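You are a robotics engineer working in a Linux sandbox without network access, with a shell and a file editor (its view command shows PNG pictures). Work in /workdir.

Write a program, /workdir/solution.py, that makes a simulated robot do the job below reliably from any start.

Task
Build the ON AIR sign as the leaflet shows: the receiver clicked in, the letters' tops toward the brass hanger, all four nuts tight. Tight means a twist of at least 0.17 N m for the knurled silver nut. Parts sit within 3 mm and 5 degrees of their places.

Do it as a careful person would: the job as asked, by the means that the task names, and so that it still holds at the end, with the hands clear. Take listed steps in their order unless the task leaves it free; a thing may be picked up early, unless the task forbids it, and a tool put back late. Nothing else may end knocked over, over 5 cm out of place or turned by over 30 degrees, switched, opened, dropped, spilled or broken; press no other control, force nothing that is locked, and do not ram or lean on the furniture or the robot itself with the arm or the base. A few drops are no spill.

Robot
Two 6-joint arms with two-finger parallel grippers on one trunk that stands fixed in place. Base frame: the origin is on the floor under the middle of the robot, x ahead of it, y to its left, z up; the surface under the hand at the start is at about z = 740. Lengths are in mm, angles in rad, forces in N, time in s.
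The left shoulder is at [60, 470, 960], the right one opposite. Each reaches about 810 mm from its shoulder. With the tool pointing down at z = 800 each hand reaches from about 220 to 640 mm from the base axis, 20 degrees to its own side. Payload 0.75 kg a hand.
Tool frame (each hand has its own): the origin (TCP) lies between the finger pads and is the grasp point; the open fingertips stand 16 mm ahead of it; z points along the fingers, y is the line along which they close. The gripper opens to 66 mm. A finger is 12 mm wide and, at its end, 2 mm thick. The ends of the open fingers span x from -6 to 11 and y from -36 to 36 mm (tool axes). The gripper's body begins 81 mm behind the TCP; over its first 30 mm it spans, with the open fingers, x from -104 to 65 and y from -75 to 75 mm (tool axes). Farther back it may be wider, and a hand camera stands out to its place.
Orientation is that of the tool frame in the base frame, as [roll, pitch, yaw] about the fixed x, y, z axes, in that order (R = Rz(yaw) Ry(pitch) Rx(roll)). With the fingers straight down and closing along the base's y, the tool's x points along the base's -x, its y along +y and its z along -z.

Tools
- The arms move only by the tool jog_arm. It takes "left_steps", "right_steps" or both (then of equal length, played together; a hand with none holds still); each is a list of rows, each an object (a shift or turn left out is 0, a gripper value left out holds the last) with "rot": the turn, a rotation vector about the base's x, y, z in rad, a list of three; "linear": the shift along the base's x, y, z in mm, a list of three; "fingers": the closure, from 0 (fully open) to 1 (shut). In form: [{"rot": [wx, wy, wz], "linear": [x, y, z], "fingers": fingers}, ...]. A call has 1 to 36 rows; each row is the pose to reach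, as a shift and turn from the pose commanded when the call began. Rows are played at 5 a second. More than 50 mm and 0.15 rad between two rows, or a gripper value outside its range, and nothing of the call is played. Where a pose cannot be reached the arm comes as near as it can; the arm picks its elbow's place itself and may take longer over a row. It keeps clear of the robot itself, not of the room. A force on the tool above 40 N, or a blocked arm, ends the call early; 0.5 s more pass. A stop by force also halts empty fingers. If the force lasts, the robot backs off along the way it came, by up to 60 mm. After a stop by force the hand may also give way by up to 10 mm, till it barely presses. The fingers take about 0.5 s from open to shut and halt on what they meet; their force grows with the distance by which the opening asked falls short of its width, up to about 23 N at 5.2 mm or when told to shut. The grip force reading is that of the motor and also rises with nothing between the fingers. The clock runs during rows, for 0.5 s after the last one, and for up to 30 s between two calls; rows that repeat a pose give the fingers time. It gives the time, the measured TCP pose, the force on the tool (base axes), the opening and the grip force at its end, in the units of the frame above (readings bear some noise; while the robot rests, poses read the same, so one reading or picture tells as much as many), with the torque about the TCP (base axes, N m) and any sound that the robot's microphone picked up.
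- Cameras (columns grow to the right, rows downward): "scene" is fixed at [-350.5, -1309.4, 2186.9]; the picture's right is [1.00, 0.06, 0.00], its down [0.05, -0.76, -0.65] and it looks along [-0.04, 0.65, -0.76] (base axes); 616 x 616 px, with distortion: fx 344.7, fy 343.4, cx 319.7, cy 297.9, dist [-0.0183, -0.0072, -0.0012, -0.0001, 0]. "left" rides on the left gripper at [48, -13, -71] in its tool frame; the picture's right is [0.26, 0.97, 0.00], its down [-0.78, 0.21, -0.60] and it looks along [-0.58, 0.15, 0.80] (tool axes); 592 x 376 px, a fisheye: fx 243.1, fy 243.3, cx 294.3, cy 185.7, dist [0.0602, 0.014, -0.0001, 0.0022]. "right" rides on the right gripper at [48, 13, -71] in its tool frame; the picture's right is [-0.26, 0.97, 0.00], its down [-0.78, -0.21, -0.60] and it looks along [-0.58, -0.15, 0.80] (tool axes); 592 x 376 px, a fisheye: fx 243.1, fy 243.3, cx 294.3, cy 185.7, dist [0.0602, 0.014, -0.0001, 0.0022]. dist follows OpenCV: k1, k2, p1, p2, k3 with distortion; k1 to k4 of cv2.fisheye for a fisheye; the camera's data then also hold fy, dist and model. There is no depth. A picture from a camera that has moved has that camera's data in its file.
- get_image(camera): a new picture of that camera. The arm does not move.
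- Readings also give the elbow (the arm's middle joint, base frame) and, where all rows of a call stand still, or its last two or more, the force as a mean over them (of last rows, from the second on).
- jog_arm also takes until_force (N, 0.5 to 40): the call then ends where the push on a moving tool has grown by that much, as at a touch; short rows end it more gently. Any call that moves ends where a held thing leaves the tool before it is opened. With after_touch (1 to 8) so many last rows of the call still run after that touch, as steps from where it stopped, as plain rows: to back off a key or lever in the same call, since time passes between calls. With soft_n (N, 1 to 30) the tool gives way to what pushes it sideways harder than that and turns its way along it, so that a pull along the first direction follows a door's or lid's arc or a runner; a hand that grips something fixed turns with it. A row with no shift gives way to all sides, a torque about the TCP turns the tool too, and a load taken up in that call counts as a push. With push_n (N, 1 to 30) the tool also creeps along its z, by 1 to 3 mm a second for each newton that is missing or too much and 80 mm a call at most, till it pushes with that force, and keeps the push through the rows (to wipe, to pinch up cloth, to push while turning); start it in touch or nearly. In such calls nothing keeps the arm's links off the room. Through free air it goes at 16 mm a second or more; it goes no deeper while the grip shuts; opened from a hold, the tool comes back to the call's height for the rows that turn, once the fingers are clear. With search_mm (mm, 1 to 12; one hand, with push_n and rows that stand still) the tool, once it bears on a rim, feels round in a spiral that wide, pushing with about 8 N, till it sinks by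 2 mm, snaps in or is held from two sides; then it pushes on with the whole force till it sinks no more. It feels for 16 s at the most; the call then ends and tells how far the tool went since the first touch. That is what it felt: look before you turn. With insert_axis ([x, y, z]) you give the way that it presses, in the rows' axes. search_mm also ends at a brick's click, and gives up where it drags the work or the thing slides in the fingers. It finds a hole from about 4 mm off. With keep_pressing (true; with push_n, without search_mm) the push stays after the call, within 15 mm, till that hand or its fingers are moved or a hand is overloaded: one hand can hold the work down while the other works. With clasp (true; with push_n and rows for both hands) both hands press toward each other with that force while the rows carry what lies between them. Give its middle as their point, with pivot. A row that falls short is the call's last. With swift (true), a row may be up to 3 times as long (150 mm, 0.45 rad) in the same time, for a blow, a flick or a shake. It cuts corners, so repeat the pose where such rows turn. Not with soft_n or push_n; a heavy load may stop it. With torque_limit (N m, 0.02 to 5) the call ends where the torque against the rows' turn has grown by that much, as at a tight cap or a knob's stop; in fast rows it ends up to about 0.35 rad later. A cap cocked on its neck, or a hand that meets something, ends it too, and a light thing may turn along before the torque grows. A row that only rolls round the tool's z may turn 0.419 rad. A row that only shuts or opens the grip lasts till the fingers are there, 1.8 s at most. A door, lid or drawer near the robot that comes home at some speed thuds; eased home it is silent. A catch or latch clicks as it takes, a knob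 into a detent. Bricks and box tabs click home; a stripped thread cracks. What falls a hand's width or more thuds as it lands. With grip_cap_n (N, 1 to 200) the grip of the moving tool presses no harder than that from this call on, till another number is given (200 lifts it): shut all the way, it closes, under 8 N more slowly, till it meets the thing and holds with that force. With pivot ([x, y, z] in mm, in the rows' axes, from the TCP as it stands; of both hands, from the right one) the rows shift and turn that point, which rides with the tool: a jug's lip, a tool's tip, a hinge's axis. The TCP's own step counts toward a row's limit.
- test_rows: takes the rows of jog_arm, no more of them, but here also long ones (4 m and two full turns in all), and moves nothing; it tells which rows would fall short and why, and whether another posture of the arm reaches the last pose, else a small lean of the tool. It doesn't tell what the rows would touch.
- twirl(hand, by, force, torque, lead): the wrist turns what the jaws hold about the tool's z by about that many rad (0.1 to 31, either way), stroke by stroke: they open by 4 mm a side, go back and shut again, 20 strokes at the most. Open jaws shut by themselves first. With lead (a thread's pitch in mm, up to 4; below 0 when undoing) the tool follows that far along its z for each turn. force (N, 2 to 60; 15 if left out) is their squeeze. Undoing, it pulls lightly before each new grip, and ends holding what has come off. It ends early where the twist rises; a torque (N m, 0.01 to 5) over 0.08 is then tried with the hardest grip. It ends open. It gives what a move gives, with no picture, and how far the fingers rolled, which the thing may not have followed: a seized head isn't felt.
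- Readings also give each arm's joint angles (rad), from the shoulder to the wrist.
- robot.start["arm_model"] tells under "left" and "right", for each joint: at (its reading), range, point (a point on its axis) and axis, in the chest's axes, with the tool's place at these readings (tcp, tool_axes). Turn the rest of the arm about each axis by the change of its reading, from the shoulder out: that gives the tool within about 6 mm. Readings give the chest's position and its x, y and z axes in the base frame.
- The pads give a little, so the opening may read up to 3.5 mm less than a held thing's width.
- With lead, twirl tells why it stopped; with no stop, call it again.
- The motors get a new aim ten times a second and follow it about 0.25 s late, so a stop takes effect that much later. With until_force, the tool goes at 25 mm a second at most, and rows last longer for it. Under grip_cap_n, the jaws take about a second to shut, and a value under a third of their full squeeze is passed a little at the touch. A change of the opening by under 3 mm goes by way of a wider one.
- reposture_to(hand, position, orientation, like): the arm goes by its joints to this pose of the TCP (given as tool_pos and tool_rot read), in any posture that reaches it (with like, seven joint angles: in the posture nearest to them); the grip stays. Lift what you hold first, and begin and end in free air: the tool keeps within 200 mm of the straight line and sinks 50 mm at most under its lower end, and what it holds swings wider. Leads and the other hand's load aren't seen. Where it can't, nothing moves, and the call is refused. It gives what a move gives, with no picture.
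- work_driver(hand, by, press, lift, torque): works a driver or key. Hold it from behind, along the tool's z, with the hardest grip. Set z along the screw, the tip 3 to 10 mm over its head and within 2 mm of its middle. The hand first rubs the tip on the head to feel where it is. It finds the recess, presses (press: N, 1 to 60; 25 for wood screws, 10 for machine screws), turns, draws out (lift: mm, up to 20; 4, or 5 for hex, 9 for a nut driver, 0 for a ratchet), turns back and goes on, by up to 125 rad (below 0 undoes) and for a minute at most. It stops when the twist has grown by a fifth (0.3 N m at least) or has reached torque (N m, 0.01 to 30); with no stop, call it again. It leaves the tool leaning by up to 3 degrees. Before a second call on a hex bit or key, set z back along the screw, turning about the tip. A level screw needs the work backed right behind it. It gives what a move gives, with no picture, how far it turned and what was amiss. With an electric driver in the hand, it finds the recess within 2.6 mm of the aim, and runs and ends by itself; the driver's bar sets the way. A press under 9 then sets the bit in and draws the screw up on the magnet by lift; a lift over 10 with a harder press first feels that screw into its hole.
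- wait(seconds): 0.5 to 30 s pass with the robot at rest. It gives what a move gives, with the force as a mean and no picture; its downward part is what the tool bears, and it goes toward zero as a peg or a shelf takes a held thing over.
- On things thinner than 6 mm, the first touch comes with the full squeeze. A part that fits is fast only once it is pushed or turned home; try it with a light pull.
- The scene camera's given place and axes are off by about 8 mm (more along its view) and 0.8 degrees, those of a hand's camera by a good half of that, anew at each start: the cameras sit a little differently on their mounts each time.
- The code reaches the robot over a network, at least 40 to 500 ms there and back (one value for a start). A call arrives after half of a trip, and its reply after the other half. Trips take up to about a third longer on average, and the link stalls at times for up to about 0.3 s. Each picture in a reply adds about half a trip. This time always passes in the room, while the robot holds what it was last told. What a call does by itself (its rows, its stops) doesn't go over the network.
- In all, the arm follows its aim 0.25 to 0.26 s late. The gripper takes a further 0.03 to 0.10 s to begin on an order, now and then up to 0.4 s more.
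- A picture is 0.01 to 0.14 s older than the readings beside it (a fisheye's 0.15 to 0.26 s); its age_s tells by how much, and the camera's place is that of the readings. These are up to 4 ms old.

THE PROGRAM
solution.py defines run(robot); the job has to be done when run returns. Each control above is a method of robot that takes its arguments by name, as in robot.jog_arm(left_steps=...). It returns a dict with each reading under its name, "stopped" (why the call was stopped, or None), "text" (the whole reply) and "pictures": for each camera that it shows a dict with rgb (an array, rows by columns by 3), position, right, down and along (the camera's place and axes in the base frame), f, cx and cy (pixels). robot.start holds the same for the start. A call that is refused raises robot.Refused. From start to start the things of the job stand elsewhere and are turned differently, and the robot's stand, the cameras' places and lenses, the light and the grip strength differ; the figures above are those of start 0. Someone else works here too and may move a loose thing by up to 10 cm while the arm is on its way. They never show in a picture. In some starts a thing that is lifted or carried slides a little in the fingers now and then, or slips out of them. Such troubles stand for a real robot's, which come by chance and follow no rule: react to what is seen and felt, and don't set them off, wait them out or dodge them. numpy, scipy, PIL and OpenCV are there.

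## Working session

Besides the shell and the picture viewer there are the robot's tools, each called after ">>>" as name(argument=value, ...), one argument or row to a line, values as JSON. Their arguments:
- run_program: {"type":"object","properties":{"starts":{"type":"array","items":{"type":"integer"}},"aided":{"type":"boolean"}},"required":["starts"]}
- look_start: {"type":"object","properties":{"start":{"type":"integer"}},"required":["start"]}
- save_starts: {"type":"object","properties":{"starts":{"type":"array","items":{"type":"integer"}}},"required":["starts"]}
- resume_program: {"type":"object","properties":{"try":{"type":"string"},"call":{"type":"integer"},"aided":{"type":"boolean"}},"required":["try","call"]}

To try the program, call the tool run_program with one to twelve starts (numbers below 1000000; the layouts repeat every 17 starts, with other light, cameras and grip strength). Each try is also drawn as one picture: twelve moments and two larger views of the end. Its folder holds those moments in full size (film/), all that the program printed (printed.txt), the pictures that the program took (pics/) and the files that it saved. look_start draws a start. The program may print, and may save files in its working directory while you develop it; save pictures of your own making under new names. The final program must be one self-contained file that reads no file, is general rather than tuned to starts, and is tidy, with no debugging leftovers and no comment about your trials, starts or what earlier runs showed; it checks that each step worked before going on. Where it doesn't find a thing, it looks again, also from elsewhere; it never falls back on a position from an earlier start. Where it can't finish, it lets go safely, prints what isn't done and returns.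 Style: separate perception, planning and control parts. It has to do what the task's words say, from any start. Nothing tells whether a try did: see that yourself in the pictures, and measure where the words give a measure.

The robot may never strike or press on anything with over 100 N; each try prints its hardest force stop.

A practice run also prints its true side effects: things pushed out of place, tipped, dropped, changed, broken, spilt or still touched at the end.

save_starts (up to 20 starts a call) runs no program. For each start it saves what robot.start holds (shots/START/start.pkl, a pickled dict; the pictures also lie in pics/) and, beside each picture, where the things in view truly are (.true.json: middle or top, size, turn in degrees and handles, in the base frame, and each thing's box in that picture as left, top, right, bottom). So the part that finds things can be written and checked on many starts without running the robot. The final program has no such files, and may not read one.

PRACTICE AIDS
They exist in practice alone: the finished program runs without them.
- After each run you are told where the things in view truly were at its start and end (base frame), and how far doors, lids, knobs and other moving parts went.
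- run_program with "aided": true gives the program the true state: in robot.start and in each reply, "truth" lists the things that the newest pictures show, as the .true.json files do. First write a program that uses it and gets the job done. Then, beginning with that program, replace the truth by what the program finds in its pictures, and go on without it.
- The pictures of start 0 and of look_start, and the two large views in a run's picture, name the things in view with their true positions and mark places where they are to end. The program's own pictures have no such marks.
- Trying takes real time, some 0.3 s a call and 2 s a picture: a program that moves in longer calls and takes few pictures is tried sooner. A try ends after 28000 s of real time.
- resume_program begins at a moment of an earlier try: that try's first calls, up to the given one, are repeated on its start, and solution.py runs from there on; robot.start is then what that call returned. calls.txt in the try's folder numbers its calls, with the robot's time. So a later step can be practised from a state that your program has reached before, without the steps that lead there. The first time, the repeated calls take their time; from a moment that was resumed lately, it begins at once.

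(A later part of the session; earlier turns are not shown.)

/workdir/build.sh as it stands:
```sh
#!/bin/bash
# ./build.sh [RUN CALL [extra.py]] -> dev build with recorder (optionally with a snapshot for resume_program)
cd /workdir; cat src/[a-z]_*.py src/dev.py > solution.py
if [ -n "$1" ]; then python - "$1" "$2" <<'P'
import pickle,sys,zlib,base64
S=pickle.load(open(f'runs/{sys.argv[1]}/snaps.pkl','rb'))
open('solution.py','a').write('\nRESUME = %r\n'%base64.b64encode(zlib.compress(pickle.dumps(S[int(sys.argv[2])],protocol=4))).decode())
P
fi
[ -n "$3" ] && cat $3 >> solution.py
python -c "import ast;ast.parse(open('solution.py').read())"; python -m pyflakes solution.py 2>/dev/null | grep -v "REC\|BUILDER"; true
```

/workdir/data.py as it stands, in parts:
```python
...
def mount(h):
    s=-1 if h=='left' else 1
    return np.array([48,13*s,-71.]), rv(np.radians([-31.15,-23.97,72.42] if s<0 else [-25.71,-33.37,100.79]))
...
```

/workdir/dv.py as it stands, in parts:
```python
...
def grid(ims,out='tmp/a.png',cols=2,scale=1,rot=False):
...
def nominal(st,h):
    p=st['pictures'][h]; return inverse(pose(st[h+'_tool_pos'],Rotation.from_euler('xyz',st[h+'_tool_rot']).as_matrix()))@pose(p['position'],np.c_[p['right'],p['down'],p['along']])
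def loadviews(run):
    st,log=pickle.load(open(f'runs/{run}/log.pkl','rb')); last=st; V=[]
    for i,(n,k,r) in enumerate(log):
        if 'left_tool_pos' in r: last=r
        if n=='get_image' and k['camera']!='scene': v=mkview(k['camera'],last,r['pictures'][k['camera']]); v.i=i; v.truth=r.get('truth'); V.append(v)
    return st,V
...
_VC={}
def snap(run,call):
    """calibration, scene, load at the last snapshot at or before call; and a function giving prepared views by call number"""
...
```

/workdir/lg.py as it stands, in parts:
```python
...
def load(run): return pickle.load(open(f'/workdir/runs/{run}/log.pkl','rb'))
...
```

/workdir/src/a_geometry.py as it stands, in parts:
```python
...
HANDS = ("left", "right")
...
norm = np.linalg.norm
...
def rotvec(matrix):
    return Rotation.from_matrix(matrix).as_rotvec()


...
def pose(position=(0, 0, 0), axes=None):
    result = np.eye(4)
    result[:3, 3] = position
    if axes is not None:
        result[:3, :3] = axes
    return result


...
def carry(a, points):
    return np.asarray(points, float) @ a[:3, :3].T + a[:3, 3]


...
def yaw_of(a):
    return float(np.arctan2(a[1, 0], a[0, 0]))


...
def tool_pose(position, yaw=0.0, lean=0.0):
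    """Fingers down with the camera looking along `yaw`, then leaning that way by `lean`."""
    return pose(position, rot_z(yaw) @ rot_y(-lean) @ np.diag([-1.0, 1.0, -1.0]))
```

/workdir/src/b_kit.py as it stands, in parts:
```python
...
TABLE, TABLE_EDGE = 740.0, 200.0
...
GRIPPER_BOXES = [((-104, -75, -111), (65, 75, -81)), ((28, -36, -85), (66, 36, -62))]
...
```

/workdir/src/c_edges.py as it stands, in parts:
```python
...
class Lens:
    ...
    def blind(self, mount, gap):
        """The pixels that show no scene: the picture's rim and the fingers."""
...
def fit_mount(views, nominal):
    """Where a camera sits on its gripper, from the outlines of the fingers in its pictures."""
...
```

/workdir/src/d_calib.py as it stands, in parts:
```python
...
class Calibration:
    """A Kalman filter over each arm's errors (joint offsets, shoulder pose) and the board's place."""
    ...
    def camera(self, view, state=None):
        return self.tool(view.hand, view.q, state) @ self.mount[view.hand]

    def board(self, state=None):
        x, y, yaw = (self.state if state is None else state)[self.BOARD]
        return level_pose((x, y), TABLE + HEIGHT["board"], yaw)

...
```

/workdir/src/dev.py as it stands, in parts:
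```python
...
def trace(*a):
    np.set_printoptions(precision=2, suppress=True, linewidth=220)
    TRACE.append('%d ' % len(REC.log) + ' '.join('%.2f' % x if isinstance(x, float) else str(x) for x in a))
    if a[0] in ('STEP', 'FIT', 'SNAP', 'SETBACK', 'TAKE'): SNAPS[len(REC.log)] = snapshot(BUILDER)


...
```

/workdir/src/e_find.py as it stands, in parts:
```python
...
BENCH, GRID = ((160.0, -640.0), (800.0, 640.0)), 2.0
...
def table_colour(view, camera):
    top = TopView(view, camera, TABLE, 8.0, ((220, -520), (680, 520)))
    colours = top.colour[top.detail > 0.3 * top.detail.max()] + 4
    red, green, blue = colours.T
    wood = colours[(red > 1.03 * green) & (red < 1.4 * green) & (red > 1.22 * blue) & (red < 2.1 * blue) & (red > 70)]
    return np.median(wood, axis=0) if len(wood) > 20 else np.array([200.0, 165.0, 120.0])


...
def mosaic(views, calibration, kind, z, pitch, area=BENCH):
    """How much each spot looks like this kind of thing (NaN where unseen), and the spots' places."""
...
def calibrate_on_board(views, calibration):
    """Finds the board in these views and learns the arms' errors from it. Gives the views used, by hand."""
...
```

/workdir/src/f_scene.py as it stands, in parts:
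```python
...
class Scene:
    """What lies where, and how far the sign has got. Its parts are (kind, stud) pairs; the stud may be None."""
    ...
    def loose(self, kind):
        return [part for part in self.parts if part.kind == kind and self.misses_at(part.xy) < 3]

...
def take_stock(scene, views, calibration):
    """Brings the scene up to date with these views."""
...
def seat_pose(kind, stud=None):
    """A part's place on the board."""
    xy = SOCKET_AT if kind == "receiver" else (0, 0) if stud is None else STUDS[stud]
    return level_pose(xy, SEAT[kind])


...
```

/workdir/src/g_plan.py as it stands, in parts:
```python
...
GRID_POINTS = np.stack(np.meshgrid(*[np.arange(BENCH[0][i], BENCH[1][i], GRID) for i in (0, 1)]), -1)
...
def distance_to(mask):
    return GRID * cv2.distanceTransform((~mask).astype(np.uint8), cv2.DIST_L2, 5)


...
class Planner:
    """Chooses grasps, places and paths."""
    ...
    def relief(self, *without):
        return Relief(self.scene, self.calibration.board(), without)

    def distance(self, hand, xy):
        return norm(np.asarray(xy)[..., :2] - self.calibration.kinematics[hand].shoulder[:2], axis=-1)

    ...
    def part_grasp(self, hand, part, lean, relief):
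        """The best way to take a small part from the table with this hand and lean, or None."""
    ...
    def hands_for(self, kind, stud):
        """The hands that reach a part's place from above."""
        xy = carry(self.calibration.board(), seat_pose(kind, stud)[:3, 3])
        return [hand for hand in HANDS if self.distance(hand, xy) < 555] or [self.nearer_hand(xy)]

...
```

View /workdir/tmp/a.png

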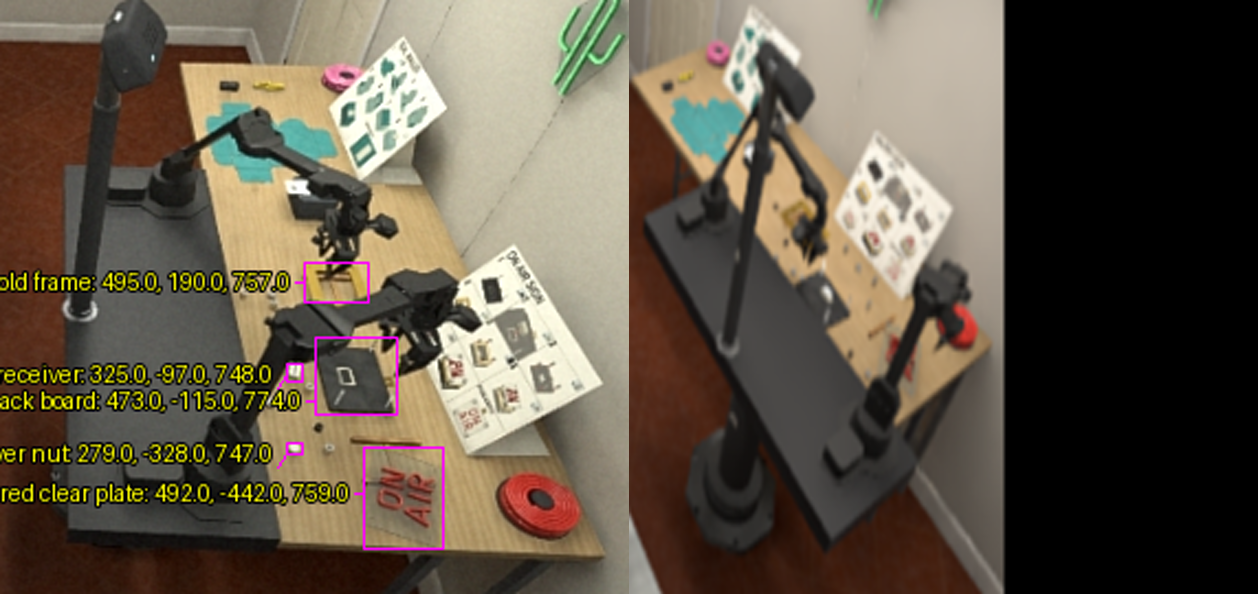

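```bash
cd /workdir; cat > t33.py <<'E'
import glob,re
from dv import *
EV=[];OK=[]
for f in sorted(glob.glob('runs/0*/log.pkl')):
    run=f.split('/')[1]
    if int(run[:3])<6: continue
    try: st,log=pickle.load(open(f,'rb'))
    except Exception as e: continue
    for i,(nm,k,r) in enumerate(log):
        if nm!='jog_arm' or 'left_tool_pos' not in r: continue
        h='left' if 'left_steps' in k else 'right'
        T=pose(r[h+'_tool_pos'],Rotation.from_euler('xyz',r[h+'_tool_rot']).as_matrix())
        if T[0,3]>310: continue
        (EV if "robot's body" in r['text'] else OK).append(T)
pickle.dump((EV,OK),open('tmp/body.pkl','wb')); print(len(EV),len(OK))
E
python3 t33.py; cat > t34.py <<'E'
from dv import *
EV,OK=pickle.load(open('tmp/body.pkl','rb'))
def box(lo,hi): return np.array(list(itertools.product(*zip(lo,hi))),float)
for name,P in (('boxes',np.vstack([box(*b) for b in GRIPPER_BOXES])),('rail+cam',np.vstack([box((-25,-75,-111),(25,75,-81)),box(*GRIPPER_BOXES[1])])),('rail+cam+back',np.vstack([box((-25,-75,-111),(25,75,-81)),box(*GRIPPER_BOXES[1]),box((-104,-20,-111),(0,20,-81))]))):
  for Z0 in (830,850,870,890,910,940):
    def d(T):
        p=carry(T,P); return np.where(p[:,2]<Z0,p[:,0],p[:,0]+ (p[:,2]-Z0)*1.0).min()
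    e=np.array([d(T) for T in EV]); o=np.array([d(T) for T in OK])
    print(name,Z0,'events',e.min().round(),e.max().round(),'ok low',np.percentile(o,[0,.3,1,3]).round())
E
python3 t34.py
```

```text
21 5053
boxes 830 events 127.0 192.0 ok low [128. 151. 164. 180.]
boxes 850 events 117.0 172.0 ok low [118. 142. 150. 167.]
boxes 870 events 117.0 152.0 ok low [118. 140. 145. 155.]
boxes 890 events 117.0 142.0 ok low [118. 128. 134. 138.]
boxes 910 events 117.0 142.0 ok low [103. 110. 115. 118.]
boxes 940 events 117.0 142.0 ok low [102. 109. 113. 116.]
rail+cam 830 events 158.0 209.0 ok low [157. 169. 176. 198.]
rail+cam 850 events 140.0 189.0 ok low [141. 163. 171. 187.]
rail+cam 870 events 130.0 171.0 ok low [131. 160. 169. 182.]
rail+cam 890 events 129.0 163.0 ok low [131. 157. 164. 173.]
rail+cam 910 events 129.0 163.0 ok low [131. 149. 159. 168.]
rail+cam 940 events 129.0 163.0 ok low [131. 148. 159. 167.]
rail+cam+back 830 events 158.0 209.0 ok low [157. 169. 176. 195.]
rail+cam+back 850 events 140.0 189.0 ok low [141. 159. 169. 182.]
rail+cam+back 870 events 130.0 171.0 ok low [131. 155. 163. 171.]
rail+cam+back 890 events 129.0 163.0 ok low [131. 149. 152. 154.]
rail+cam+back 910 events 129.0 163.0 ok low [122. 130. 133. 134.]
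rail+cam+back 940 events 129.0 163.0 ok low [121. 128. 131. 133.]
```

```bash
cd /workdir; cat > x6.py <<'E'

def _run(robot):
    import re
    st = robot.start
    for hand, sg in (("right", -1),):
        T0 = pose(st[hand + "_tool_pos"], Rotation.from_euler("xyz", st[hand + "_tool_rot"]).as_matrix())
        for y, z, lean, yaws in ((-130, 765, 0, range(-90, 211, 30)), (-130, 830, 0, (0, 60, 90, 180)), (-130, 860, 0, (0, 60, 180)), (-300, 765, 0, (0, 90, 180)), (100, 765, 0.5, (45, 75, 105)), (170, 765, 0.76, (45, 75, 105))):
            for yaw in yaws:
                mid = tool_pose([340, y, z], np.radians(yaw / 2), 0)
                Ts = [mid] + [tool_pose([x, y, z], np.radians(yaw), lean) for x in range(330, 170, -5)]
                rows = [{"linear": (T[:3, 3] - T0[:3, 3]).tolist(), "rot": rotvec(T[:3, :3] @ T0[:3, :3].T).tolist()} for T in Ts]
                try: t = robot.test_rows(**{hand + "_steps": rows})["text"]
                except robot.Refused as e: t = "REF " + str(e)
                trace(y, z, lean, yaw, t.replace("\n", " | ")[:400])
E
./build.sh "" "" x6.py
```

```text
(no output)
```

>>> run_program(
  starts=[3],
)

```text
start 3: the program ran to its end; ended at 6 s after 27 calls; force stops 0; side effects: none; picture: runs/012_start3/film.png
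truly, at the start (base frame, mm): studded back board middle [457.0, 32.0, 774.0], turned 85.0 degrees; gold frame middle [495.0, 290.0, 757.0], turned -90.0 degrees; lettered clear plate middle [460.0, -316.0, 762.0], turned 33.0 degrees; long silver spacer middle [590.0, 113.0, 752.0], turned 57.0 degrees; short black spacer middle [437.0, 433.0, 747.0], turned -90.0 degrees; long silver spacer middle [600.0, -54.0, 752.0], turned 79.0 degrees; short black spacer middle [292.0, -209.0, 747.0], turned 111.0 degrees; long silver spacer middle [296.0, 287.0, 752.0], turned -16.0 degrees; short black spacer middle [325.0, 32.0, 747.0], turned 73.0 degrees; long silver spacer middle [499.0, -114.0, 752.0], turned 116.0 degrees; short black spacer middle [236.0, -122.0, 747.0], turned 19.0 degrees; white receiver middle [347.0, 211.0, 748.0], turned -40.0 degrees; knurled silver nut middle [271.0, 239.0, 747.0], turned 46.0 degrees; knurled silver nut middle [583.0, 25.0, 747.0], turned 175.0 degrees; knurled silver nut middle [302.0, 152.0, 747.0], turned 54.0 degrees; knurled silver nut middle [301.0, -295.0, 747.0], turned 124.0 degrees
truly, at the end (base frame, mm): studded back board middle [457.0, 32.0, 774.0], turned 85.0 degrees; gold frame middle [495.0, 290.0, 757.0], turned -90.0 degrees; lettered clear plate middle [460.0, -316.0, 762.0], turned 33.0 degrees; long silver spacer middle [590.0, 113.0, 752.0], turned 57.0 degrees; short black spacer middle [437.0, 433.0, 747.0], turned -90.0 degrees; long silver spacer middle [600.0, -54.0, 752.0], turned 79.0 degrees; short black spacer middle [292.0, -209.0, 747.0], turned 111.0 degrees; long silver spacer middle [296.0, 287.0, 752.0], turned -16.0 degrees; short black spacer middle [325.0, 32.0, 747.0], turned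 73.0 degrees; long silver spacer middle [499.0, -114.0, 752.0], turned 116.0 degrees; short black spacer middle [236.0, -122.0, 747.0], turned 19.0 degrees; white receiver middle [347.0, 211.0, 748.0], turned -40.0 degrees; knurled silver nut middle [271.0, 239.0, 747.0], turned 46.0 degrees; knurled silver nut middle [583.0, 25.0, 747.0], turned 175.0 degrees; knurled silver nut middle [302.0, 152.0, 747.0], turned 54.0 degrees; knurled silver nut middle [301.0, -295.0, 747.0], turned 124.0 degrees
```

```bash
cd /workdir; cut -c1-210 runs/012_start3/trace.txt | sed 's/the arm would meet the robot.s body/BODY/g'
```

```text
1 -130 765 0 -90 right hand would fall short: row 21, 22, 23, 24, 25, 26, 27, 28, 29, 30, 31, 32, 33 (row 21: BODY; short by 4.0 mm and 0.0 rad; no clear posture reaches the last 
2 -130 765 0 -60 right hand would fall short: row 20, 21, 22, 23, 24, 25, 26, 27, 28, 29, 30, 31, 32, 33 (row 20: BODY; short by 4.0 mm and 0.0 rad; no clear posture reaches the l
3 -130 765 0 -30 right hand would fall short: row 23, 24, 25, 26, 27, 28, 29, 30, 31, 32, 33 (row 23: BODY; short by 8.0 mm and 0.0 rad; no clear posture reaches the last pose fro
4 -130 765 0 0 right hand would fall short: row 28, 29, 30, 31, 32, 33 (row 28: BODY; short by 6.0 mm and 0.0 rad; no clear posture reaches the last pose from here)
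5 -130 765 0 30 right hand would fall short: row 23, 24, 25, 26, 27, 28, 29, 30, 31, 32, 33 (row 23: BODY; short by 7.0 mm and 0.0 rad; no clear posture reaches the last pose from
6 -130 765 0 60 right hand would fall short: row 21, 22, 23, 24, 25, 26, 27, 28, 29, 30, 31, 32, 33 (row 21: BODY; short by 8.0 mm and 0.0 rad; no clear posture reaches the last p
7 -130 765 0 90 right hand would fall short: row 22, 23, 24, 25, 26, 27, 28, 29, 30, 31, 32, 33 (row 22: BODY; short by 7.0 mm and 0.0 rad; no clear posture reaches the last pose 
8 -130 765 0 120 right hand would fall short: row 21, 22, 23, 24, 25, 26, 27, 28, 29, 30, 31, 32, 33 (row 21: BODY; short by 7.0 mm and 0.0 rad; no clear posture reaches the last 
9 -130 765 0 150 right hand would fall short: row 23, 24, 25, 26, 27, 28, 29, 30, 31, 32, 33 (row 23: BODY; short by 5.0 mm and 0.0 rad; no clear posture reaches the last pose fro
10 -130 765 0 180 right hand would fall short: row 28, 29, 30, 31, 32, 33 (row 28: BODY; short by 4.0 mm and 0.0 rad; no clear posture reaches the last pose from here)
11 -130 765 0 210 right hand would fall short: row 2, 3, 4, 5, 6, 7, 8, 9, 10, 11, 12, 13, 14, 15, 16, 17, 18, 19, 20, 21, 22, 23, 24, 25, 26, 27, 28, 29, 30, 31, 32, 33 (row 2: joint 6 at its end (1 is at the 
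12 -130 830 0 0 right hand would fall short: row 31, 32, 33 (row 31: BODY; short by 5.0 mm and 0.0 rad; no clear posture reaches the last pose from here)
13 -130 830 0 60 right hand would fall short: row 26, 27, 28, 29, 30, 31, 32, 33 (row 26: BODY; short by 8.0 mm and 0.0 rad; no clear posture reaches the last pose from here; it d
14 -130 830 0 90 right hand would fall short: row 25, 26, 27, 28, 29, 30, 31, 32, 33 (row 25: BODY; short by 3.0 mm and 0.0 rad; no clear posture reaches the last pose from here; 
15 -130 830 0 180 right hand would fall short: row 32, 33 (row 32: BODY; short by 5.0 mm and 0.0 rad; no clear posture reaches the last pose from here)
16 -130 860 0 0 every row is in reach
17 -130 860 0 60 every row is in reach
18 -130 860 0 180 every row is in reach
19 -300 765 0 0 right hand would fall short: row 28, 29, 30, 31, 32, 33 (row 28: BODY; short by 6.0 mm and 0.0 rad; no clear posture reaches the last pose from here)
20 -300 765 0 90 right hand would fall short: row 22, 23, 24, 25, 26, 27, 28, 29, 30, 31, 32, 33 (row 22: BODY; short by 7.0 mm and 0.0 rad; no clear posture reaches the last pose
21 -300 765 0 180 right hand would fall short: row 28, 29, 30, 31, 32, 33 (row 28: BODY; short by 4.0 mm and 0.0 rad; no clear posture reaches the last pose from here)
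22 100 765 0.50 45 right hand would fall short: row 1, 2, 16, 17, 18, 19, 20, 21, 22, 23, 24, 25, 26, 27, 28, 29, 30, 31, 32, 33 (row 1: the arm would meet the other arm; short by 50.0 mm and 0.035 rad; no clea
23 100 765 0.50 75 right hand would fall short: row 1, 2, 17, 18, 19, 20, 21, 22, 23, 24, 25, 26, 27, 28, 29, 30, 31, 32, 33 (row 1: joint 2 at its end (1 is at the shoulder); short by 49.0 mm and 0.07 rad; no 
24 100 765 0.50 105 right hand would fall short: row 1, 2, 22, 23, 24, 25, 26, 27, 28, 29, 30, 31, 32, 33 (row 1: joint 2 at its end (1 is at the shoulder); short by 45.0 mm and 0.105 rad; no clear posture reac
25 170 765 0.76 45 right hand would fall short: row 1, 2, 3, 4, 5, 6, 7, 8, 9, 10, 11, 12, 13, 14, 15, 16, 17, 18, 19, 20, 21, 22, 23, 24, 25, 26, 27, 28, 29, 30, 31, 32, 33 (row 1: the arm would meet the other
26 170 765 0.76 75 right hand would fall short: row 1, 2, 15, 16, 17, 18, 19, 20, 21, 22, 23, 24, 25, 26, 27, 28, 29, 30, 31, 32, 33 (row 1: the arm would meet the other arm; short by 190.0 mm and 0.262 rad; no
27 170 765 0.76 105 right hand would fall short: row 1, 2, 22, 23, 24, 25, 26, 27, 28, 29, 30, 31, 32, 33 (row 1: the arm would meet the other arm; short by 190.0 mm and 0.384 rad; no clear posture reaches the 
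```

```bash
cd /workdir; cat t14.py | head -40; cat t23.py | head -70; ls -d runs/005* runs/006* runs/008* | tr '\n' ' '; sed -n 80,267p src/e_find.py
```

```text
from dv import *
import dv
def scene_of(s):
    T=truth(s); C=Calibration(); S=Scene(); rests={}
    for k,c,y in T:
        if k=='board': C.set_board(level_pose(c,754,y),1,.01)
        elif k in PANELS: S.panels[k]=Thing(k,level_pose(c,759,y))
        else: S.parts.append(Thing(k,level_pose(c,TABLE+HEIGHT[k],y)))
    f=S.panels['frame'].xy; S.rests={'frame':level_pose(f,754,np.pi/2),'plate':level_pose(f-[0,540],754,np.pi/2)}
    g=GRID_POINTS; S.bare=(g[...,0]>200)&(g[...,0]<615)&(g[...,1]>-470)&(g[...,1]<560)
    S.parts=[p for p in S.parts if not lies_over(S.panels['plate'].pose,p.xy,-2)]
    return C,S,Planner(C,S)
if __name__=='__main__':
  for s in range(17):
    C,S,P=scene_of(s); t0=time.time(); g=P.site(); t1=time.time()-t0
    if g is None: print(s,'NO SITE'); continue
    gr=P.board_grasp(g); sw=P.sweep(g); way=P.in_the_way(sw); o=[]
    for p in way:
        t0=time.time(); r=P.transfer(p,P.nearer_hand(p.xy),sw); t2=time.time()-t0
        if r is None: o.append(p.kind+' NONE'); continue
        o.append('%s %s l%.2f c%.1f->%d,%d'%(p.kind,r[0].hand[0],lean_of(r[0].grip),r[0].cost,*r[1][:2,3])); p.pose=r[1]
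    print(s,'%.1fs %.1fs'%(t1,t2),g[:2,3],'turn %d'%np.degrees(step_between(C.board(),g)[5]),'cost %.1f'%P.site_cost(g),gr.hand,'lean %.2f w %d c %.1f'%(lean_of(gr.grip),gr.width,gr.cost),o)
from t14 import *
for s in range(17):
    C,S,P=scene_of(s); t0=time.time(); need=not P.board_in_reach(535); g=P.site(); t1=time.time()-t0
    if g is None: print(s,'NO SITE'); continue
    C.set_board(g,1,.01); o=[]
    for k,p in S.panels.items():
        gr=P.panel_grasp(p); o.append('%s %s l%.2f c%.1f z%.1f'%(k,gr.hand[0],lean_of(gr.grip),gr.cost,gr.grip[2,3]) if gr else k+' NONE')
    t0=time.time(); pl=S.panels['plate']; r=P.panel_aside(pl,hull_mask(corners(pl.pose,PANEL))); t2=time.time()-t0
    print(s,need,'%.1fs %.1fs'%(t1,t2),g[:2,3],P.reaches(g).round(),o,pl.xy,'->',r and (r[1][:3,3],r[0].hand,lean_of(r[0].grip)))
runs/005_start0 runs/005_start1 runs/005_start11 runs/005_start12 runs/005_start13 runs/005_start15 runs/005_start2 runs/005_start4 runs/005_start5 runs/005_start7 runs/005_start8 runs/005_start9 runs/006_start23 runs/006_start6 runs/008_start13 runs/008_start2 runs/008_start3 runs/008_start6     likeness = np.nan_to_num(likeness, nan=0.25)
    yaws = np.arange(0, 2 * np.pi if kind == "plate" else np.pi, np.pi / (18 if kind == "receiver" else 36))
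    scores = np.array([cv2.filter2D(likeness, -1, stencil(kind, yaw, pitch), borderType=cv2.BORDER_CONSTANT)
                       for yaw in yaws])
    best, poses = scores.max(0), []
    if near is not None:
        best *= np.exp(-(norm(points[..., :2] - near, axis=2) / 330) ** 2)
    for _ in range(count):
        at = np.unravel_index(best.argmax(), best.shape)
        if best[at] < (0.1 if kind == "rest" else 0.15):
            break
        poses.append(level_pose(points[at], z, yaws[scores[:, at[0], at[1]].argmax()]))
        best[norm(points - points[at], axis=2) < (30 if kind == "receiver" else 60)] = 0
    return poses


def prospect(view, camera, outline, thing):
    """How well a view shows a thing: the share of its outline in sight, and that weighed by nearness."""
    seen = inverse(camera) @ thing
    eye = inverse(seen)[:3, 3]
    share = view.shows(view.lens.project(carry(seen, outline(eye)[:, :3]))).mean()
    return share, share * eye[2] / norm(eye) ** 2


def fit_board_anew(view, camera, guess):
    """The board from a rough guess, which may be a half turn out."""
    fits = []
    for flip in (0, np.pi):
        start = slide_outline(view, camera, board_outline, guess @ pose(axes=rot_z(flip)), 45, np.linspace(-0.12, 0.12, 7))
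        fits.append(fit_outline([(view, camera, board_outline)], start, spread(20, 20, 0.08, 0.1), (10, 7, 4, 2, 2)))
    return max(fits, key=lambda fit: fit.agreeing)


def calibrate_on_board(views, calibration):
    """Finds the board in these views and learns the arms' errors from it. Gives the views used, by hand."""
    used = {hand: 0 for hand in HANDS}
    for guess in spot_flat_things(views, calibration, "board", TABLE + HEIGHT["board"], 3):
        ranked = [(prospect(view, calibration.camera(view), board_outline, guess), view) for view in views]
        ranked = [view for (share, _), view in sorted(ranked, key=lambda entry: -entry[0][1]) if share > 0.45]
        for view in ranked[:3] + ranked:
            camera = calibration.camera(view)
            if view.learnt or norm(camera[:3, 3] - guess[:3, 3]) > 480:
                continue
            if sum(used.values()) == 0:
                fit = fit_board_anew(view, camera, guess)
            else:
                start = slide_outline(view, camera, board_outline, calibration.board(), 20 if used[view.hand] else 45,
                                      np.linspace(-0.08, 0.08, 5))
                doubt = 4 * calibration.board_doubt(view) + spread(3, 1, 0.005, 0.02)
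                fit = fit_outline([(view, camera, board_outline)], start, doubt, (8, 5, 3, 2, 2))
            trace("calib", view.hand, fit.shown, fit.share, step_between(calibration.board(), fit.pose))
            if fit.share > 0.68 and fit.agreeing > 70:
                if sum(used.values()) == 0:
                    calibration.set_board(fit.pose, 50, 0.3)
                calibration.learn(view, fit)
                view.learnt = True
                used[view.hand] += 1
        if sum(used.values()):
            break
    return used


@dataclass(eq=False)
class Thing:
    kind: str
    pose: np.ndarray
    weight: float = 1.0

    @property
    def xy(self):
        return self.pose[:2, 3]


def round_scores(view, camera, kind, z, area):
    """How well each spot shows the top of such a part: contrast all round its rim, and a hole or none."""
    pitch, radius = 1.5, FACE_RADIUS[kind]
    top = TopView(view, camera, z, pitch, area)

    def logged(colour, channel):
        return cv2.GaussianBlur(np.log(colour[..., channel] + 12), (0, 0), 0.7)

    def ring(image, distance):
        turns = np.arange(12) * np.pi / 6
        return np.array([cv2.warpAffine(image, np.array([[1, 0, x], [0, 1, y]]), image.shape[::-1],
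                                        borderMode=cv2.BORDER_REPLICATE)
                         for x, y in distance / pitch * np.c_[np.cos(turns), np.sin(turns)]])

    shade = logged(top.colour, 0 if kind == "short" else 2)
    inside = ring(shade, radius - 2.8)
    hole = inside.mean(0) - shade
    if kind == "short":
        foot = logged(TopView(view, camera, z - HEIGHT[kind], pitch, area).colour, 0)
        rim = np.maximum(ring(shade, radius + 3), ring(foot, radius + 3)) - inside
        middle = 3 * hole + 0.1
    else:
        rim = inside - ring(shade, radius + 3)
        middle = hole if kind == "long" else 0.6 - 4 * np.abs(hole)
    seen = cv2.erode(top.detail.astype(np.float32), np.ones((int(1.6 * radius / pitch),) * 2, np.uint8)) > 0.4
    return np.minimum(np.sort(rim, axis=0)[1:6].mean(0), middle) * seen, top


def spot_round_parts(view, camera, area, kinds=ROUND, floor=TABLE):
    found = []
    for kind in kinds:
        z = floor + HEIGHT[kind]
        score, top = round_scores(view, camera, kind, z, area)
        peaks = (score > 0.11) & (score == cv2.dilate(score, np.ones((11, 11), np.uint8)))
        for at in zip(*np.nonzero(peaks)):
            fit = fit_outline([(view, camera, OUTLINES[kind])], pose(top.points[at]), spread(3, 1.5, 0.01, 0.01), (3, 2))
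            if fit.share > 0.6:
                found.append(Thing(kind, pose([*fit.pose[:2, 3], z]), min(score[at], 0.5) * fit.share * top.detail[at] ** 2))
    return found


def spot_receivers(view, calibration, area):
    camera, z, found = calibration.camera(view), TABLE + HEIGHT["receiver"], []
    for guess in spot_flat_things([view], calibration, "receiver", z, 3, area):
        start = slide_outline(view, camera, receiver_outline, guess, 6, np.linspace(-0.2, 0.2, 5))
        fit = fit_outline([(view, camera, receiver_outline)], start, spread(4, 1.5, 0.01, 0.15), (4, 2, 2))
        if fit.share > 0.7 and fit.shown > 45:
            nearness = view.lens.focal[0] * (camera[2, 3] - z) / norm(camera[:3, 3] - fit.pose[:3, 3]) ** 2
            found.append(Thing("receiver", level_pose(fit.pose[:2, 3], z, yaw_of(fit.pose)), 0.5 * fit.share * nearness**2))
    return found


def around(xy, reach):
    return np.subtract(xy, reach), np.add(xy, reach)


def spot_small_parts(views, calibration):
    """All small parts that these views show standing on the table, the surest first."""
    sightings = []
    for view in views:
        camera = calibration.camera(view)
        low, high = around(camera[:2, 3] + 60 * camera[:2, 2], 270)
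        area = np.maximum(low, (TABLE_EDGE - 10, -600)), np.minimum(high, (760, 600))
        sightings += spot_round_parts(view, camera, area) + spot_receivers(view, calibration, area)
    groups = []
    for sighting in sorted(sightings, key=lambda thing: -thing.weight):
        same = [g for g in groups if g[0].kind == sighting.kind and norm(g[0].xy - sighting.xy) < 12]
        if same:
            same[0].append(sighting)
        else:
            groups.append([sighting])
    parts = []
    for group in sorted(groups, key=lambda g: -sum(thing.weight for thing in g)):
        weights = [thing.weight for thing in group]
        xy = np.average([thing.xy for thing in group], axis=0, weights=weights)
        if all(norm(xy - part.xy) > 17 for part in parts):
            parts.append(Thing(group[0].kind, level_pose(xy, group[0].pose[2, 3], yaw_of(group[0].pose)), sum(weights)))
    return parts


def spot_panel(views, calibration, kind, area=BENCH):
    """The frame or the plate, wherever it lies, or None."""
    outline = OUTLINES[kind]
    for guess in spot_flat_things(views, calibration, kind, TABLE + (19 if kind == "frame" else 26), 3, area):
        guess = raised(guess, -LETTER_AXIS) if kind == "plate" else guess
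        ranked = sorted(views, key=lambda view: -prospect(view, calibration.camera(view), outline, guess)[1])
        for view in ranked[:3]:
            fit = refit_panel(view, calibration.camera(view), kind, guess, 15)
            if fit is not None:
                return Thing(kind, fit.pose)
    return None


def refit_panel(view, camera, kind, guess, span):
    start = slide_outline(view, camera, OUTLINES[kind], guess, span, np.linspace(-0.1, 0.1, 5))
    fit = fit_outline([(view, camera, OUTLINES[kind])], start, spread(6, 8, 0.1, 0.08), (6, 4, 3, 2, 2))
    trace("panel", kind, fit.shown, fit.share, fit.pose[:3, 3], lean_of(fit.pose))
    return fit if fit.share > 0.6 and fit.agreeing > 70 else None


def spot_rest(views, calibration, panel):
    """The rest under or beside a panel, or None."""
    poses = spot_flat_things(views, calibration, "rest", TABLE + REST_HEIGHT, 1, around(panel.xy, 300), panel.xy)
    return poses[0] if poses else None


def looks_bare(view, camera, points):
    """The share of these points at which the view shows the table; 0 unless most of them are in sight."""
    pixels = view.lens.project(carry(inverse(camera), points))
    shown = view.shows(pixels)
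    if shown.mean() < 0.7:
        return 0.0
    return float(LOOKS_LIKE["table"](*tints(sample(view.image, pixels), view.wood))[shown].mean())
```

```bash
cd /workdir; cat > t35.py <<'E'
from dv import *
import dv
def survey_of(run):
    if run.startswith('011'):
        C,sc,ld,view=snap(run,45); return C,sc,[view(i) for i in sorted(dv._VC[run]) if i<=42]
    st,V=loadviews(run); V=V[:20]; C=Calibration()
    for h in HANDS:
        C.mount[h]=fit_mount([v for v in V if v.hand==h],nominal(st,h))[0]
    for v in V: v.blind=v.lens.blind(C.mount[v.hand],v.gap); v.wood=table_colour(v,C.camera(v))
    calibrate_on_board(V,C); sc=Scene(); take_stock(sc,V,C); return C,sc,V
if __name__=='__main__':
    out={}; ims=[]
    for run in ['011_start102','011_start103','005_start2','011_start105','011_start106','011_start107','011_start108','011_start109','011_start110','005_start9','011_start112','011_start113','005_start12','005_start13','005_start15']:
        C,sc,V=survey_of(run); L,P=mosaic(V,C,'table',TABLE,GRID); w=np.nan_to_num(L)>0.55
        rows=np.abs(P[:,0,1])<350; first=P[0,np.argmax(cv2.erode(w.astype(np.uint8),np.ones((1,5),np.uint8),anchor=(0,0),borderValue=0)[rows],axis=1),0]
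        print(run,int(run.split('start')[1])%17,np.percentile(first,[5,25,50,75,95]),np.median(first[:100]),np.median(first[-100:]),flush=True)
        out[int(run.split('start')[1])%17]=(sc.bare,np.median(first),sc.rests); ims.append(sc.bare[::2,::2]*255.)
    pickle.dump(out,open('tmp/bare.pkl','wb')); grid(ims,cols=8)
E
time python3 t35.py
```

```text
011_start102 0 [202. 202. 204. 206. 210.] 202.0 206.0
011_start103 1 [258. 258. 258. 260. 262.] 260.0 258.0
005_start2 2 [206. 206. 208. 208. 210.] 210.0 206.0
011_start105 3 [202. 202. 204. 204. 204.] 204.0 202.0
011_start106 4 [254. 254. 256. 258. 258.] 258.0 254.0
011_start107 5 [246. 248. 248. 250. 254.] 252.0 246.0
011_start108 6 [202. 202. 202. 204. 206.] 202.0 204.0
011_start109 7 [160. 248. 250. 252. 254.] 254.0 248.0
011_start110 8 [256. 256. 256. 258. 260.] 256.0 258.0
005_start9 9 [256. 256. 258. 258. 260.] 258.0 256.0
011_start112 10 [200. 204. 208. 210. 212.] 202.0 212.0
011_start113 11 [208. 210. 210. 212. 224.] 208.0 212.0
005_start12 12 [252. 254. 256. 256. 258.] 252.0 256.0
005_start13 13 [200. 202. 202. 202. 204.] 202.0 202.0
005_start15 15 [256. 256. 256. 256. 256.] 256.0 256.0
real	1m23.191s
user	1m17.886s
sys	0m7.748s
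```

View /workdir/tmp/a.png

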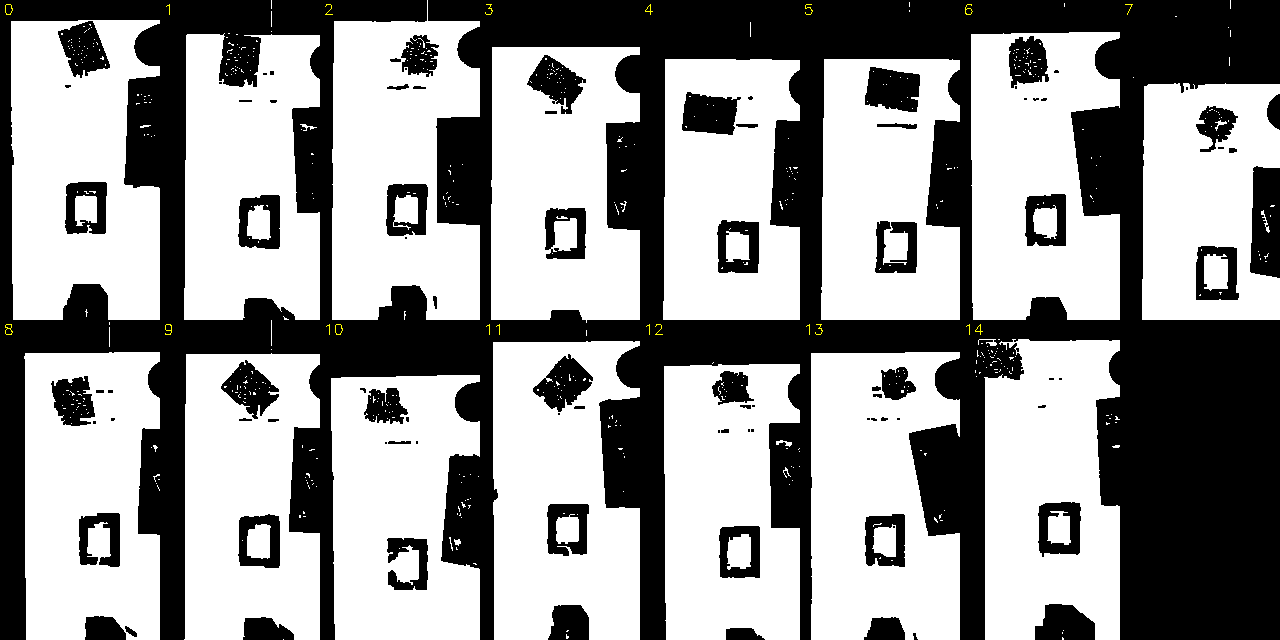

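```bash
cd /workdir; cat > t36.py <<'E'
from dv import *
C,S,ld,view=snap('011_start106',169); P=Planner(C,S)
part=S.loose('receiver')[0]; print(C.board()[:2,3],np.degrees(yaw_of(C.board())),P.hands_for('receiver',None),[P.distance(h,carry(C.board(),seat_pose('receiver')[:3,3])) for h in HANDS], part.xy,np.degrees(yaw_of(part.pose)))
rel=P.relief(part)
for h in HANDS: print(h,[(l,(lambda g:g and round(g.cost,1))(P.part_grasp(h,part,l,rel))) for l in P.LEANS])
room=distance_to(~S.bare|(rel.height>TABLE))-25
im=np.dstack([(room>14)*200.,(P.distance('right',GRID_POINTS)<570)*120.,(rel.height>TABLE)*255.]); grid([im[100:540]],cols=1,scale=1.5)
E
python3 t36.py; python3 - <<'E'
import re,glob,numpy as np
rows=[]
for f in sorted(glob.glob('/workdir/runs/011_*/trace.txt')):
    cur=None
    for l in open(f):
        w=l.split()
        if w[1]=='FIT': cur=[w[2],float(w[5]),0,0,int(w[0])]
        if cur and w[1]=='aim': cur[2]+=1
        if cur and w[1]=='nudge': cur[3]+=1
        if cur and w[1] in('STEP','SETBACK'):
            if cur[0]!='nut': rows.append(cur[:4]+[int(w[0])-cur[4]])
            cur=None
for k in ('receiver','long','frame','short','plate'):
    for lo,hi in ((0,470),(470,520),(520,545),(545,600)):
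        r=np.array([x[2:] for x in rows if x[0]==k and lo<=x[1]<hi])
        if len(r): print(k,lo,hi,len(r),'aims,nudges,calls',r.mean(0).round(1),'max',r.max(0))
E
```

```text
[340.84  -3.2 ] -5.993228396909313 ['right'] [np.float64(564.800341927372), np.float64(528.5145486820743)] [445.55 120.9 ] 148.1250932214933
left [(0.0, np.float64(0.0)), (0.15, np.float64(0.0)), (0.3, np.float64(0.0)), (0.45, np.float64(0.1)), (0.58, np.float64(0.8)), (0.68, np.float64(0.9)), (0.76, np.float64(1.1))]
right [(0.0, None), (0.15, None), (0.3, None), (0.45, None), (0.58, None), (0.68, None), (0.76, None)]
receiver 470 520 3 aims,nudges,calls [ 1.   6.3 19.3] max [ 1 11 24]
receiver 520 545 5 aims,nudges,calls [ 1.   8.4 22. ] max [ 1 12 26]
receiver 545 600 3 aims,nudges,calls [ 1.  11.3 25.7] max [ 1 12 27]
long 0 470 17 aims,nudges,calls [ 1.1  8.6 25.1] max [ 2 24 51]
long 470 520 17 aims,nudges,calls [ 0.9  7.8 22.6] max [ 2 23 50]
long 520 545 5 aims,nudges,calls [ 1.   7.6 23. ] max [ 1 12 28]
long 545 600 3 aims,nudges,calls [ 1.   8.7 24.3] max [ 1 12 28]
frame 470 520 1 aims,nudges,calls [ 1.  7. 23.] max [ 1  7 23]
frame 520 545 3 aims,nudges,calls [ 1.   7.3 21.7] max [ 1 12 28]
frame 545 600 6 aims,nudges,calls [ 1.2 12.5 29.2] max [ 2 23 49]
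short 0 470 17 aims,nudges,calls [ 1.   8.7 25. ] max [ 1 12 30]
short 470 520 14 aims,nudges,calls [ 1.3  9.4 27.8] max [ 5 36 89]
short 520 545 7 aims,nudges,calls [ 1.1  5.3 23. ] max [ 2 10 32]
short 545 600 3 aims,nudges,calls [ 1.   9.  25.7] max [ 1 11 27]
plate 470 520 1 aims,nudges,calls [ 1.  2. 16.] max [ 1  2 16]
plate 520 545 6 aims,nudges,calls [ 1.   8.3 24.7] max [ 1 12 28]
plate 545 600 3 aims,nudges,calls [ 1.   9.7 25. ] max [ 1 12 28]
```

View /workdir/tmp/a.png

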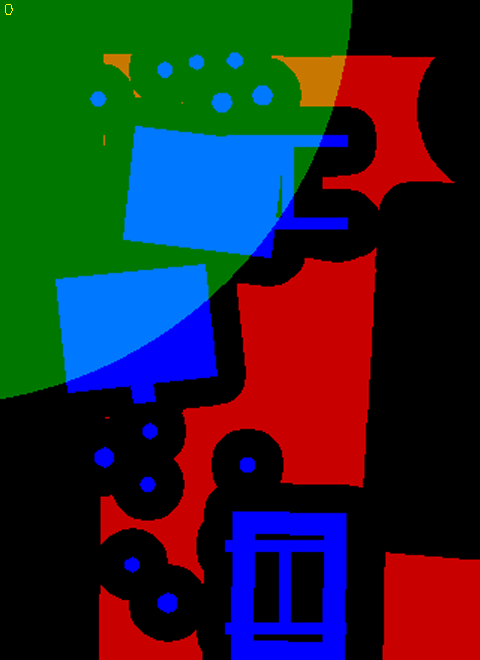

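```bash
cd /workdir; cat toy.py; cat build.sh
```

```text
# kinematic toy world: exercises the job's logic without pictures
from t14 import *
import dv,random,sys
G=vars(dv); LOG=[]
def tr(*a):
    if a[0] in SHOW: print(*a)
SHOW=set(sys.argv[3].split(',')) if len(sys.argv)>3 else {'SETBACK'}
for n in ('trace_jog','trace_aim','trace_seated'): G[n]=lambda *a:None
G['trace']=tr
class Robot:
    class Refused(Exception): pass
    def __init__(s,p):
        s.K={h:Kinematics(h) for h in HANDS}; s.p=p; s.t=0
        s.cmd={'left':tool_pose([350,33,1010]),'right':tool_pose([395,-294,1050])}; s.gap={h:66. for h in HANDS}; s.turn=0
        pic=dict(position=[0,0,0],right=[1,0,0],down=[0,1,0],along=[0,0,1]); s.start=dict(s.reply(),pictures={h:pic for h in HANDS})
    def reply(s,stopped=None,heard=None):
        r={'stopped':stopped,'t':s.t,'heard':heard,'text':''}
        for h in HANDS:
            K=s.K[h]; q=K.backward(s.cmd[h]); assert q is not None
            reach=norm((carry(K.forward(q),-K.HAND*UP)-K.shoulder)[:2])/500
            T=K.forward(q-np.array([0.0,0.005-0.0256*reach,-0.013,-0.001,0.004,0.005]))
            r.update({h+'_tool_pos':T[:3,3],h+'_tool_rot':Rotation.from_matrix(T[:3,:3]).as_euler('xyz'),h+'_finger_gap':s.gap[h],h+'_moment':[0,0,.1],h+'_wrist_force':[0,0,0],h+'_joint angles':np.insert(q,2,0)})
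        return r
    def jog_arm(s,**k):
        h='left' if 'left_steps' in k else 'right'; rows=k[h+'_steps']; C=s.cmd[h]; prev=C
        assert 1<=len(rows)<=36
        for r in rows:
            T=pose(C[:3,3]+r.get('linear',[0,0,0]),rot(r.get('rot',[0,0,0]))@C[:3,:3]); d=step_between(prev,T); prev=T
            if norm(d[:3])>50 or norm(d[3:])>(.419 if norm(d[3:5])<.02 and norm(d[:3])<.1 else .15): print('REFUSED',d); raise s.Refused('long')
        s.cmd[h]=T; s.t+=len(rows)*.2+.8; stopped=None
        f=rows[-1].get('fingers')
        if f is not None: s.gap[h]=66*(1-f) if f<1 else s.width
        if 'torque_limit' in k:
            s.turn+=1
            if k['torque_limit']==.3 or (k['torque_limit']==.2 and random.random()<.2): stopped='torque'
        if not stopped and random.random()<s.p:
            stopped='left the tool' if B.load[h] and random.random()<.5 else 'force'
            if stopped!='force': 
                s.gap[h]=0; ld=B.load[h]; WORLD.append(Thing(ld.kind,ld.source))
        return s.reply(stopped,'snap' if k.get('push_n',0)>10 and random.random()<.4 else None)
def stock(scene,views,cal):
    if scene.bare is None: vars(scene).update({k:v for k,v in vars(S).items() if k in ('parts','panels','rests','bare')})
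    if 'plate' not in scene.panels or norm(scene.panels['plate'].xy-P0)>30: WORLD.extend(HIDDEN); HIDDEN.clear()
    while WORLD: scene.add(WORLD.pop())
G['take_stock']=stock; G['fit_mount']=lambda v,n:(n,1); G['measure_held']=lambda *a:None
def cob(v,cal): cal.set_board(C.board(),1,.01); return {'l':1}
G['calibrate_on_board']=cob
G['track_board']=lambda v,cal,sc,ld=None: None if random.random()<R.p*3 else cal.board()
G['find_board_again']=lambda *a:True
Arms.look=lambda s,h:View(h,s.q[h],s.gap(h),None,None); Arms.prepare=lambda s,v:v
Handler.refit=lambda s,h,t,sp: random.random()>R.p*3
_d=Scene.doubt
def doubt(s,t): _d(s,t); WORLD.append(t)
Scene.doubt=doubt
_c=Handler.close_on
def close_on(s,g,k): R.width=g.width-1; _c(s,g,k)
Handler.close_on=close_on
_r=Builder.return_to
def ret(s,k,st): R.width=24 if k=='nut' else 0; _r(s,k,st)
Builder.return_to=ret
_dp=Builder.depths
def dp(s,h,seat):
    r=_dp(s,h,seat); return (np.array([1.]),.5) if s.load[h].kind=='nut' else r
Builder.depths=dp
import collections; SB=collections.Counter()
def tr(*a):
    if a[0]=='SETBACK': SB[str(a[1])[:44]]+=1
    elif a[0] in SHOW: print(*a)
G['trace']=tr
for s in eval(sys.argv[1]):
    random.seed(s); C,S,P=scene_of(s); WORLD=[]; P0=S.panels['plate'].xy
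    HIDDEN=[Thing(k,level_pose(c,TABLE+HEIGHT[k],y)) for k,c,y in truth(s) if k in ROUND and lies_over(S.panels['plate'].pose,c[:2],-2)]
    for k in ROUND:
        if sum(t.kind==k for t in S.parts+HIDDEN)<4: WORLD.append(Thing(k,level_pose((560,-20),TABLE+HEIGHT[k])))
    R=Robot(float(sys.argv[2])); B=Builder(R); t0=time.time()
    G['print']=lambda *a:None
    B.build(); B.stand_clear(); print(s,'undone',len(B.undone()),dict(SB),SB.clear() or '','t %.0f'%R.t,'cpu %.0f'%(time.time()-t0),flush=True)
#!/bin/bash
# ./build.sh [RUN CALL [extra.py]] -> dev build with recorder (optionally with a snapshot for resume_program)
cd /workdir; cat src/[a-z]_*.py src/dev.py > solution.py
if [ -n "$1" ]; then python - "$1" "$2" <<'P'
import pickle,sys,zlib,base64
S=pickle.load(open(f'runs/{sys.argv[1]}/snaps.pkl','rb'))
open('solution.py','a').write('\nRESUME = %r\n'%base64.b64encode(zlib.compress(pickle.dumps(S[int(sys.argv[2])],protocol=4))).decode())
P
fi
[ -n "$3" ] && cat $3 >> solution.py
python -c "import ast;ast.parse(open('solution.py').read())"; python -m pyflakes solution.py 2>/dev/null | grep -v "REC\|BUILDER"; true
```

```bash
cd /workdir; python3 - <<'E'
import re,glob,numpy as np
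for f in sorted(glob.glob('/workdir/runs/011_*/trace.txt')+glob.glob('/workdir/runs/008_*/trace.txt')):
    out=[]; n=0; gaps=[]; k=0
    for l in open(f):
        w=l.split()
        if len(w)<2: continue
        if w[1]=='TAKE': n=0
        if w[1]=='FIT' and w[2]=='nut': break
        if w[1]=='held':
            n+=1; a=re.findall(r'\[([^\]]*)\]',l); c=np.array(a[1].split(),float); r=np.array(a[2].split(),float)
            if n<=3: k+=1
            if 2<=n<=3 and (np.linalg.norm(c)>1.2 or np.linalg.norm(r)>2): out.append('%s:%s#%d %.1fmm %.1fdeg s%s'%(w[0],w[2],n,np.linalg.norm(c),np.linalg.norm(r),w[4]))
            if n==1 and (np.linalg.norm(c)>2.2 or np.linalg.norm(r)>3): out.append('%s:%s#1 %.1fmm %.1fdeg s%s'%(w[0],w[2],np.linalg.norm(c),np.linalg.norm(r),w[4]))
    print(f.split('/')[-2],k,out[:7])
E
grep -l "left the tool" runs/0{08,09,10,11}*/trace.txt | tr '\n' ' '; grep -h "held thing left" runs/0{08,11}*/trace.txt | grep -v torque_limit | cut -c1-200 | head
```

```text
008_start13 42 ['70:short#1 2.4mm 0.4deg s1.00']
008_start2 40 ['69:short#1 2.8mm 0.2deg s0.78']
008_start3 30 []
008_start6 36 ['227:long#1 3.0mm 0.3deg s0.92']
011_start102 42 []
011_start103 43 ['299:frame#2 1.3mm 2.0deg s0.78']
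011_start105 40 ['210:long#1 2.3mm 1.2deg s1.00']
011_start106 112 ['53:receiver#1 2.5mm 2.0deg s0.81', '148:receiver#2 0.2mm 2.9deg s0.75', '162:receiver#1 1.4mm 3.8deg s0.81', '183:receiver#1 0.7mm 3.8deg s0.76', '241:receiver#1 1.1mm 3.7deg s0.92', '259:receiver#1 1.0mm 3.6deg s0.92', '275:receiver#1 0.5mm 3.5deg s0.84']
011_start107 45 ['139:receiver#2 1.7mm 2.8deg s0.97', '141:receiver#3 2.3mm 3.0deg s0.95', '377:frame#2 1.4mm 0.3deg s0.91']
011_start108 40 ['249:long#1 2.9mm 1.4deg s0.88']
011_start109 46 ['330:frame#2 1.8mm 0.4deg s0.95']
011_start110 50 []
011_start112 48 ['51:receiver#1 4.1mm 5.8deg s0.64', '53:receiver#2 4.5mm 6.8deg s0.97', '312:frame#2 3.0mm 0.5deg s0.91']
011_start113 46 ['106:long#1 3.0mm 0.0deg s0.90']
runs/008_start13/trace.txt runs/008_start2/trace.txt runs/011_start103/trace.txt runs/011_start105/trace.txt runs/011_start106/trace.txt runs/011_start107/trace.txt runs/011_start108/trace.txt runs/011_start109/trace.txt runs/011_start110/trace.txt runs/011_start112/trace.txt 
```

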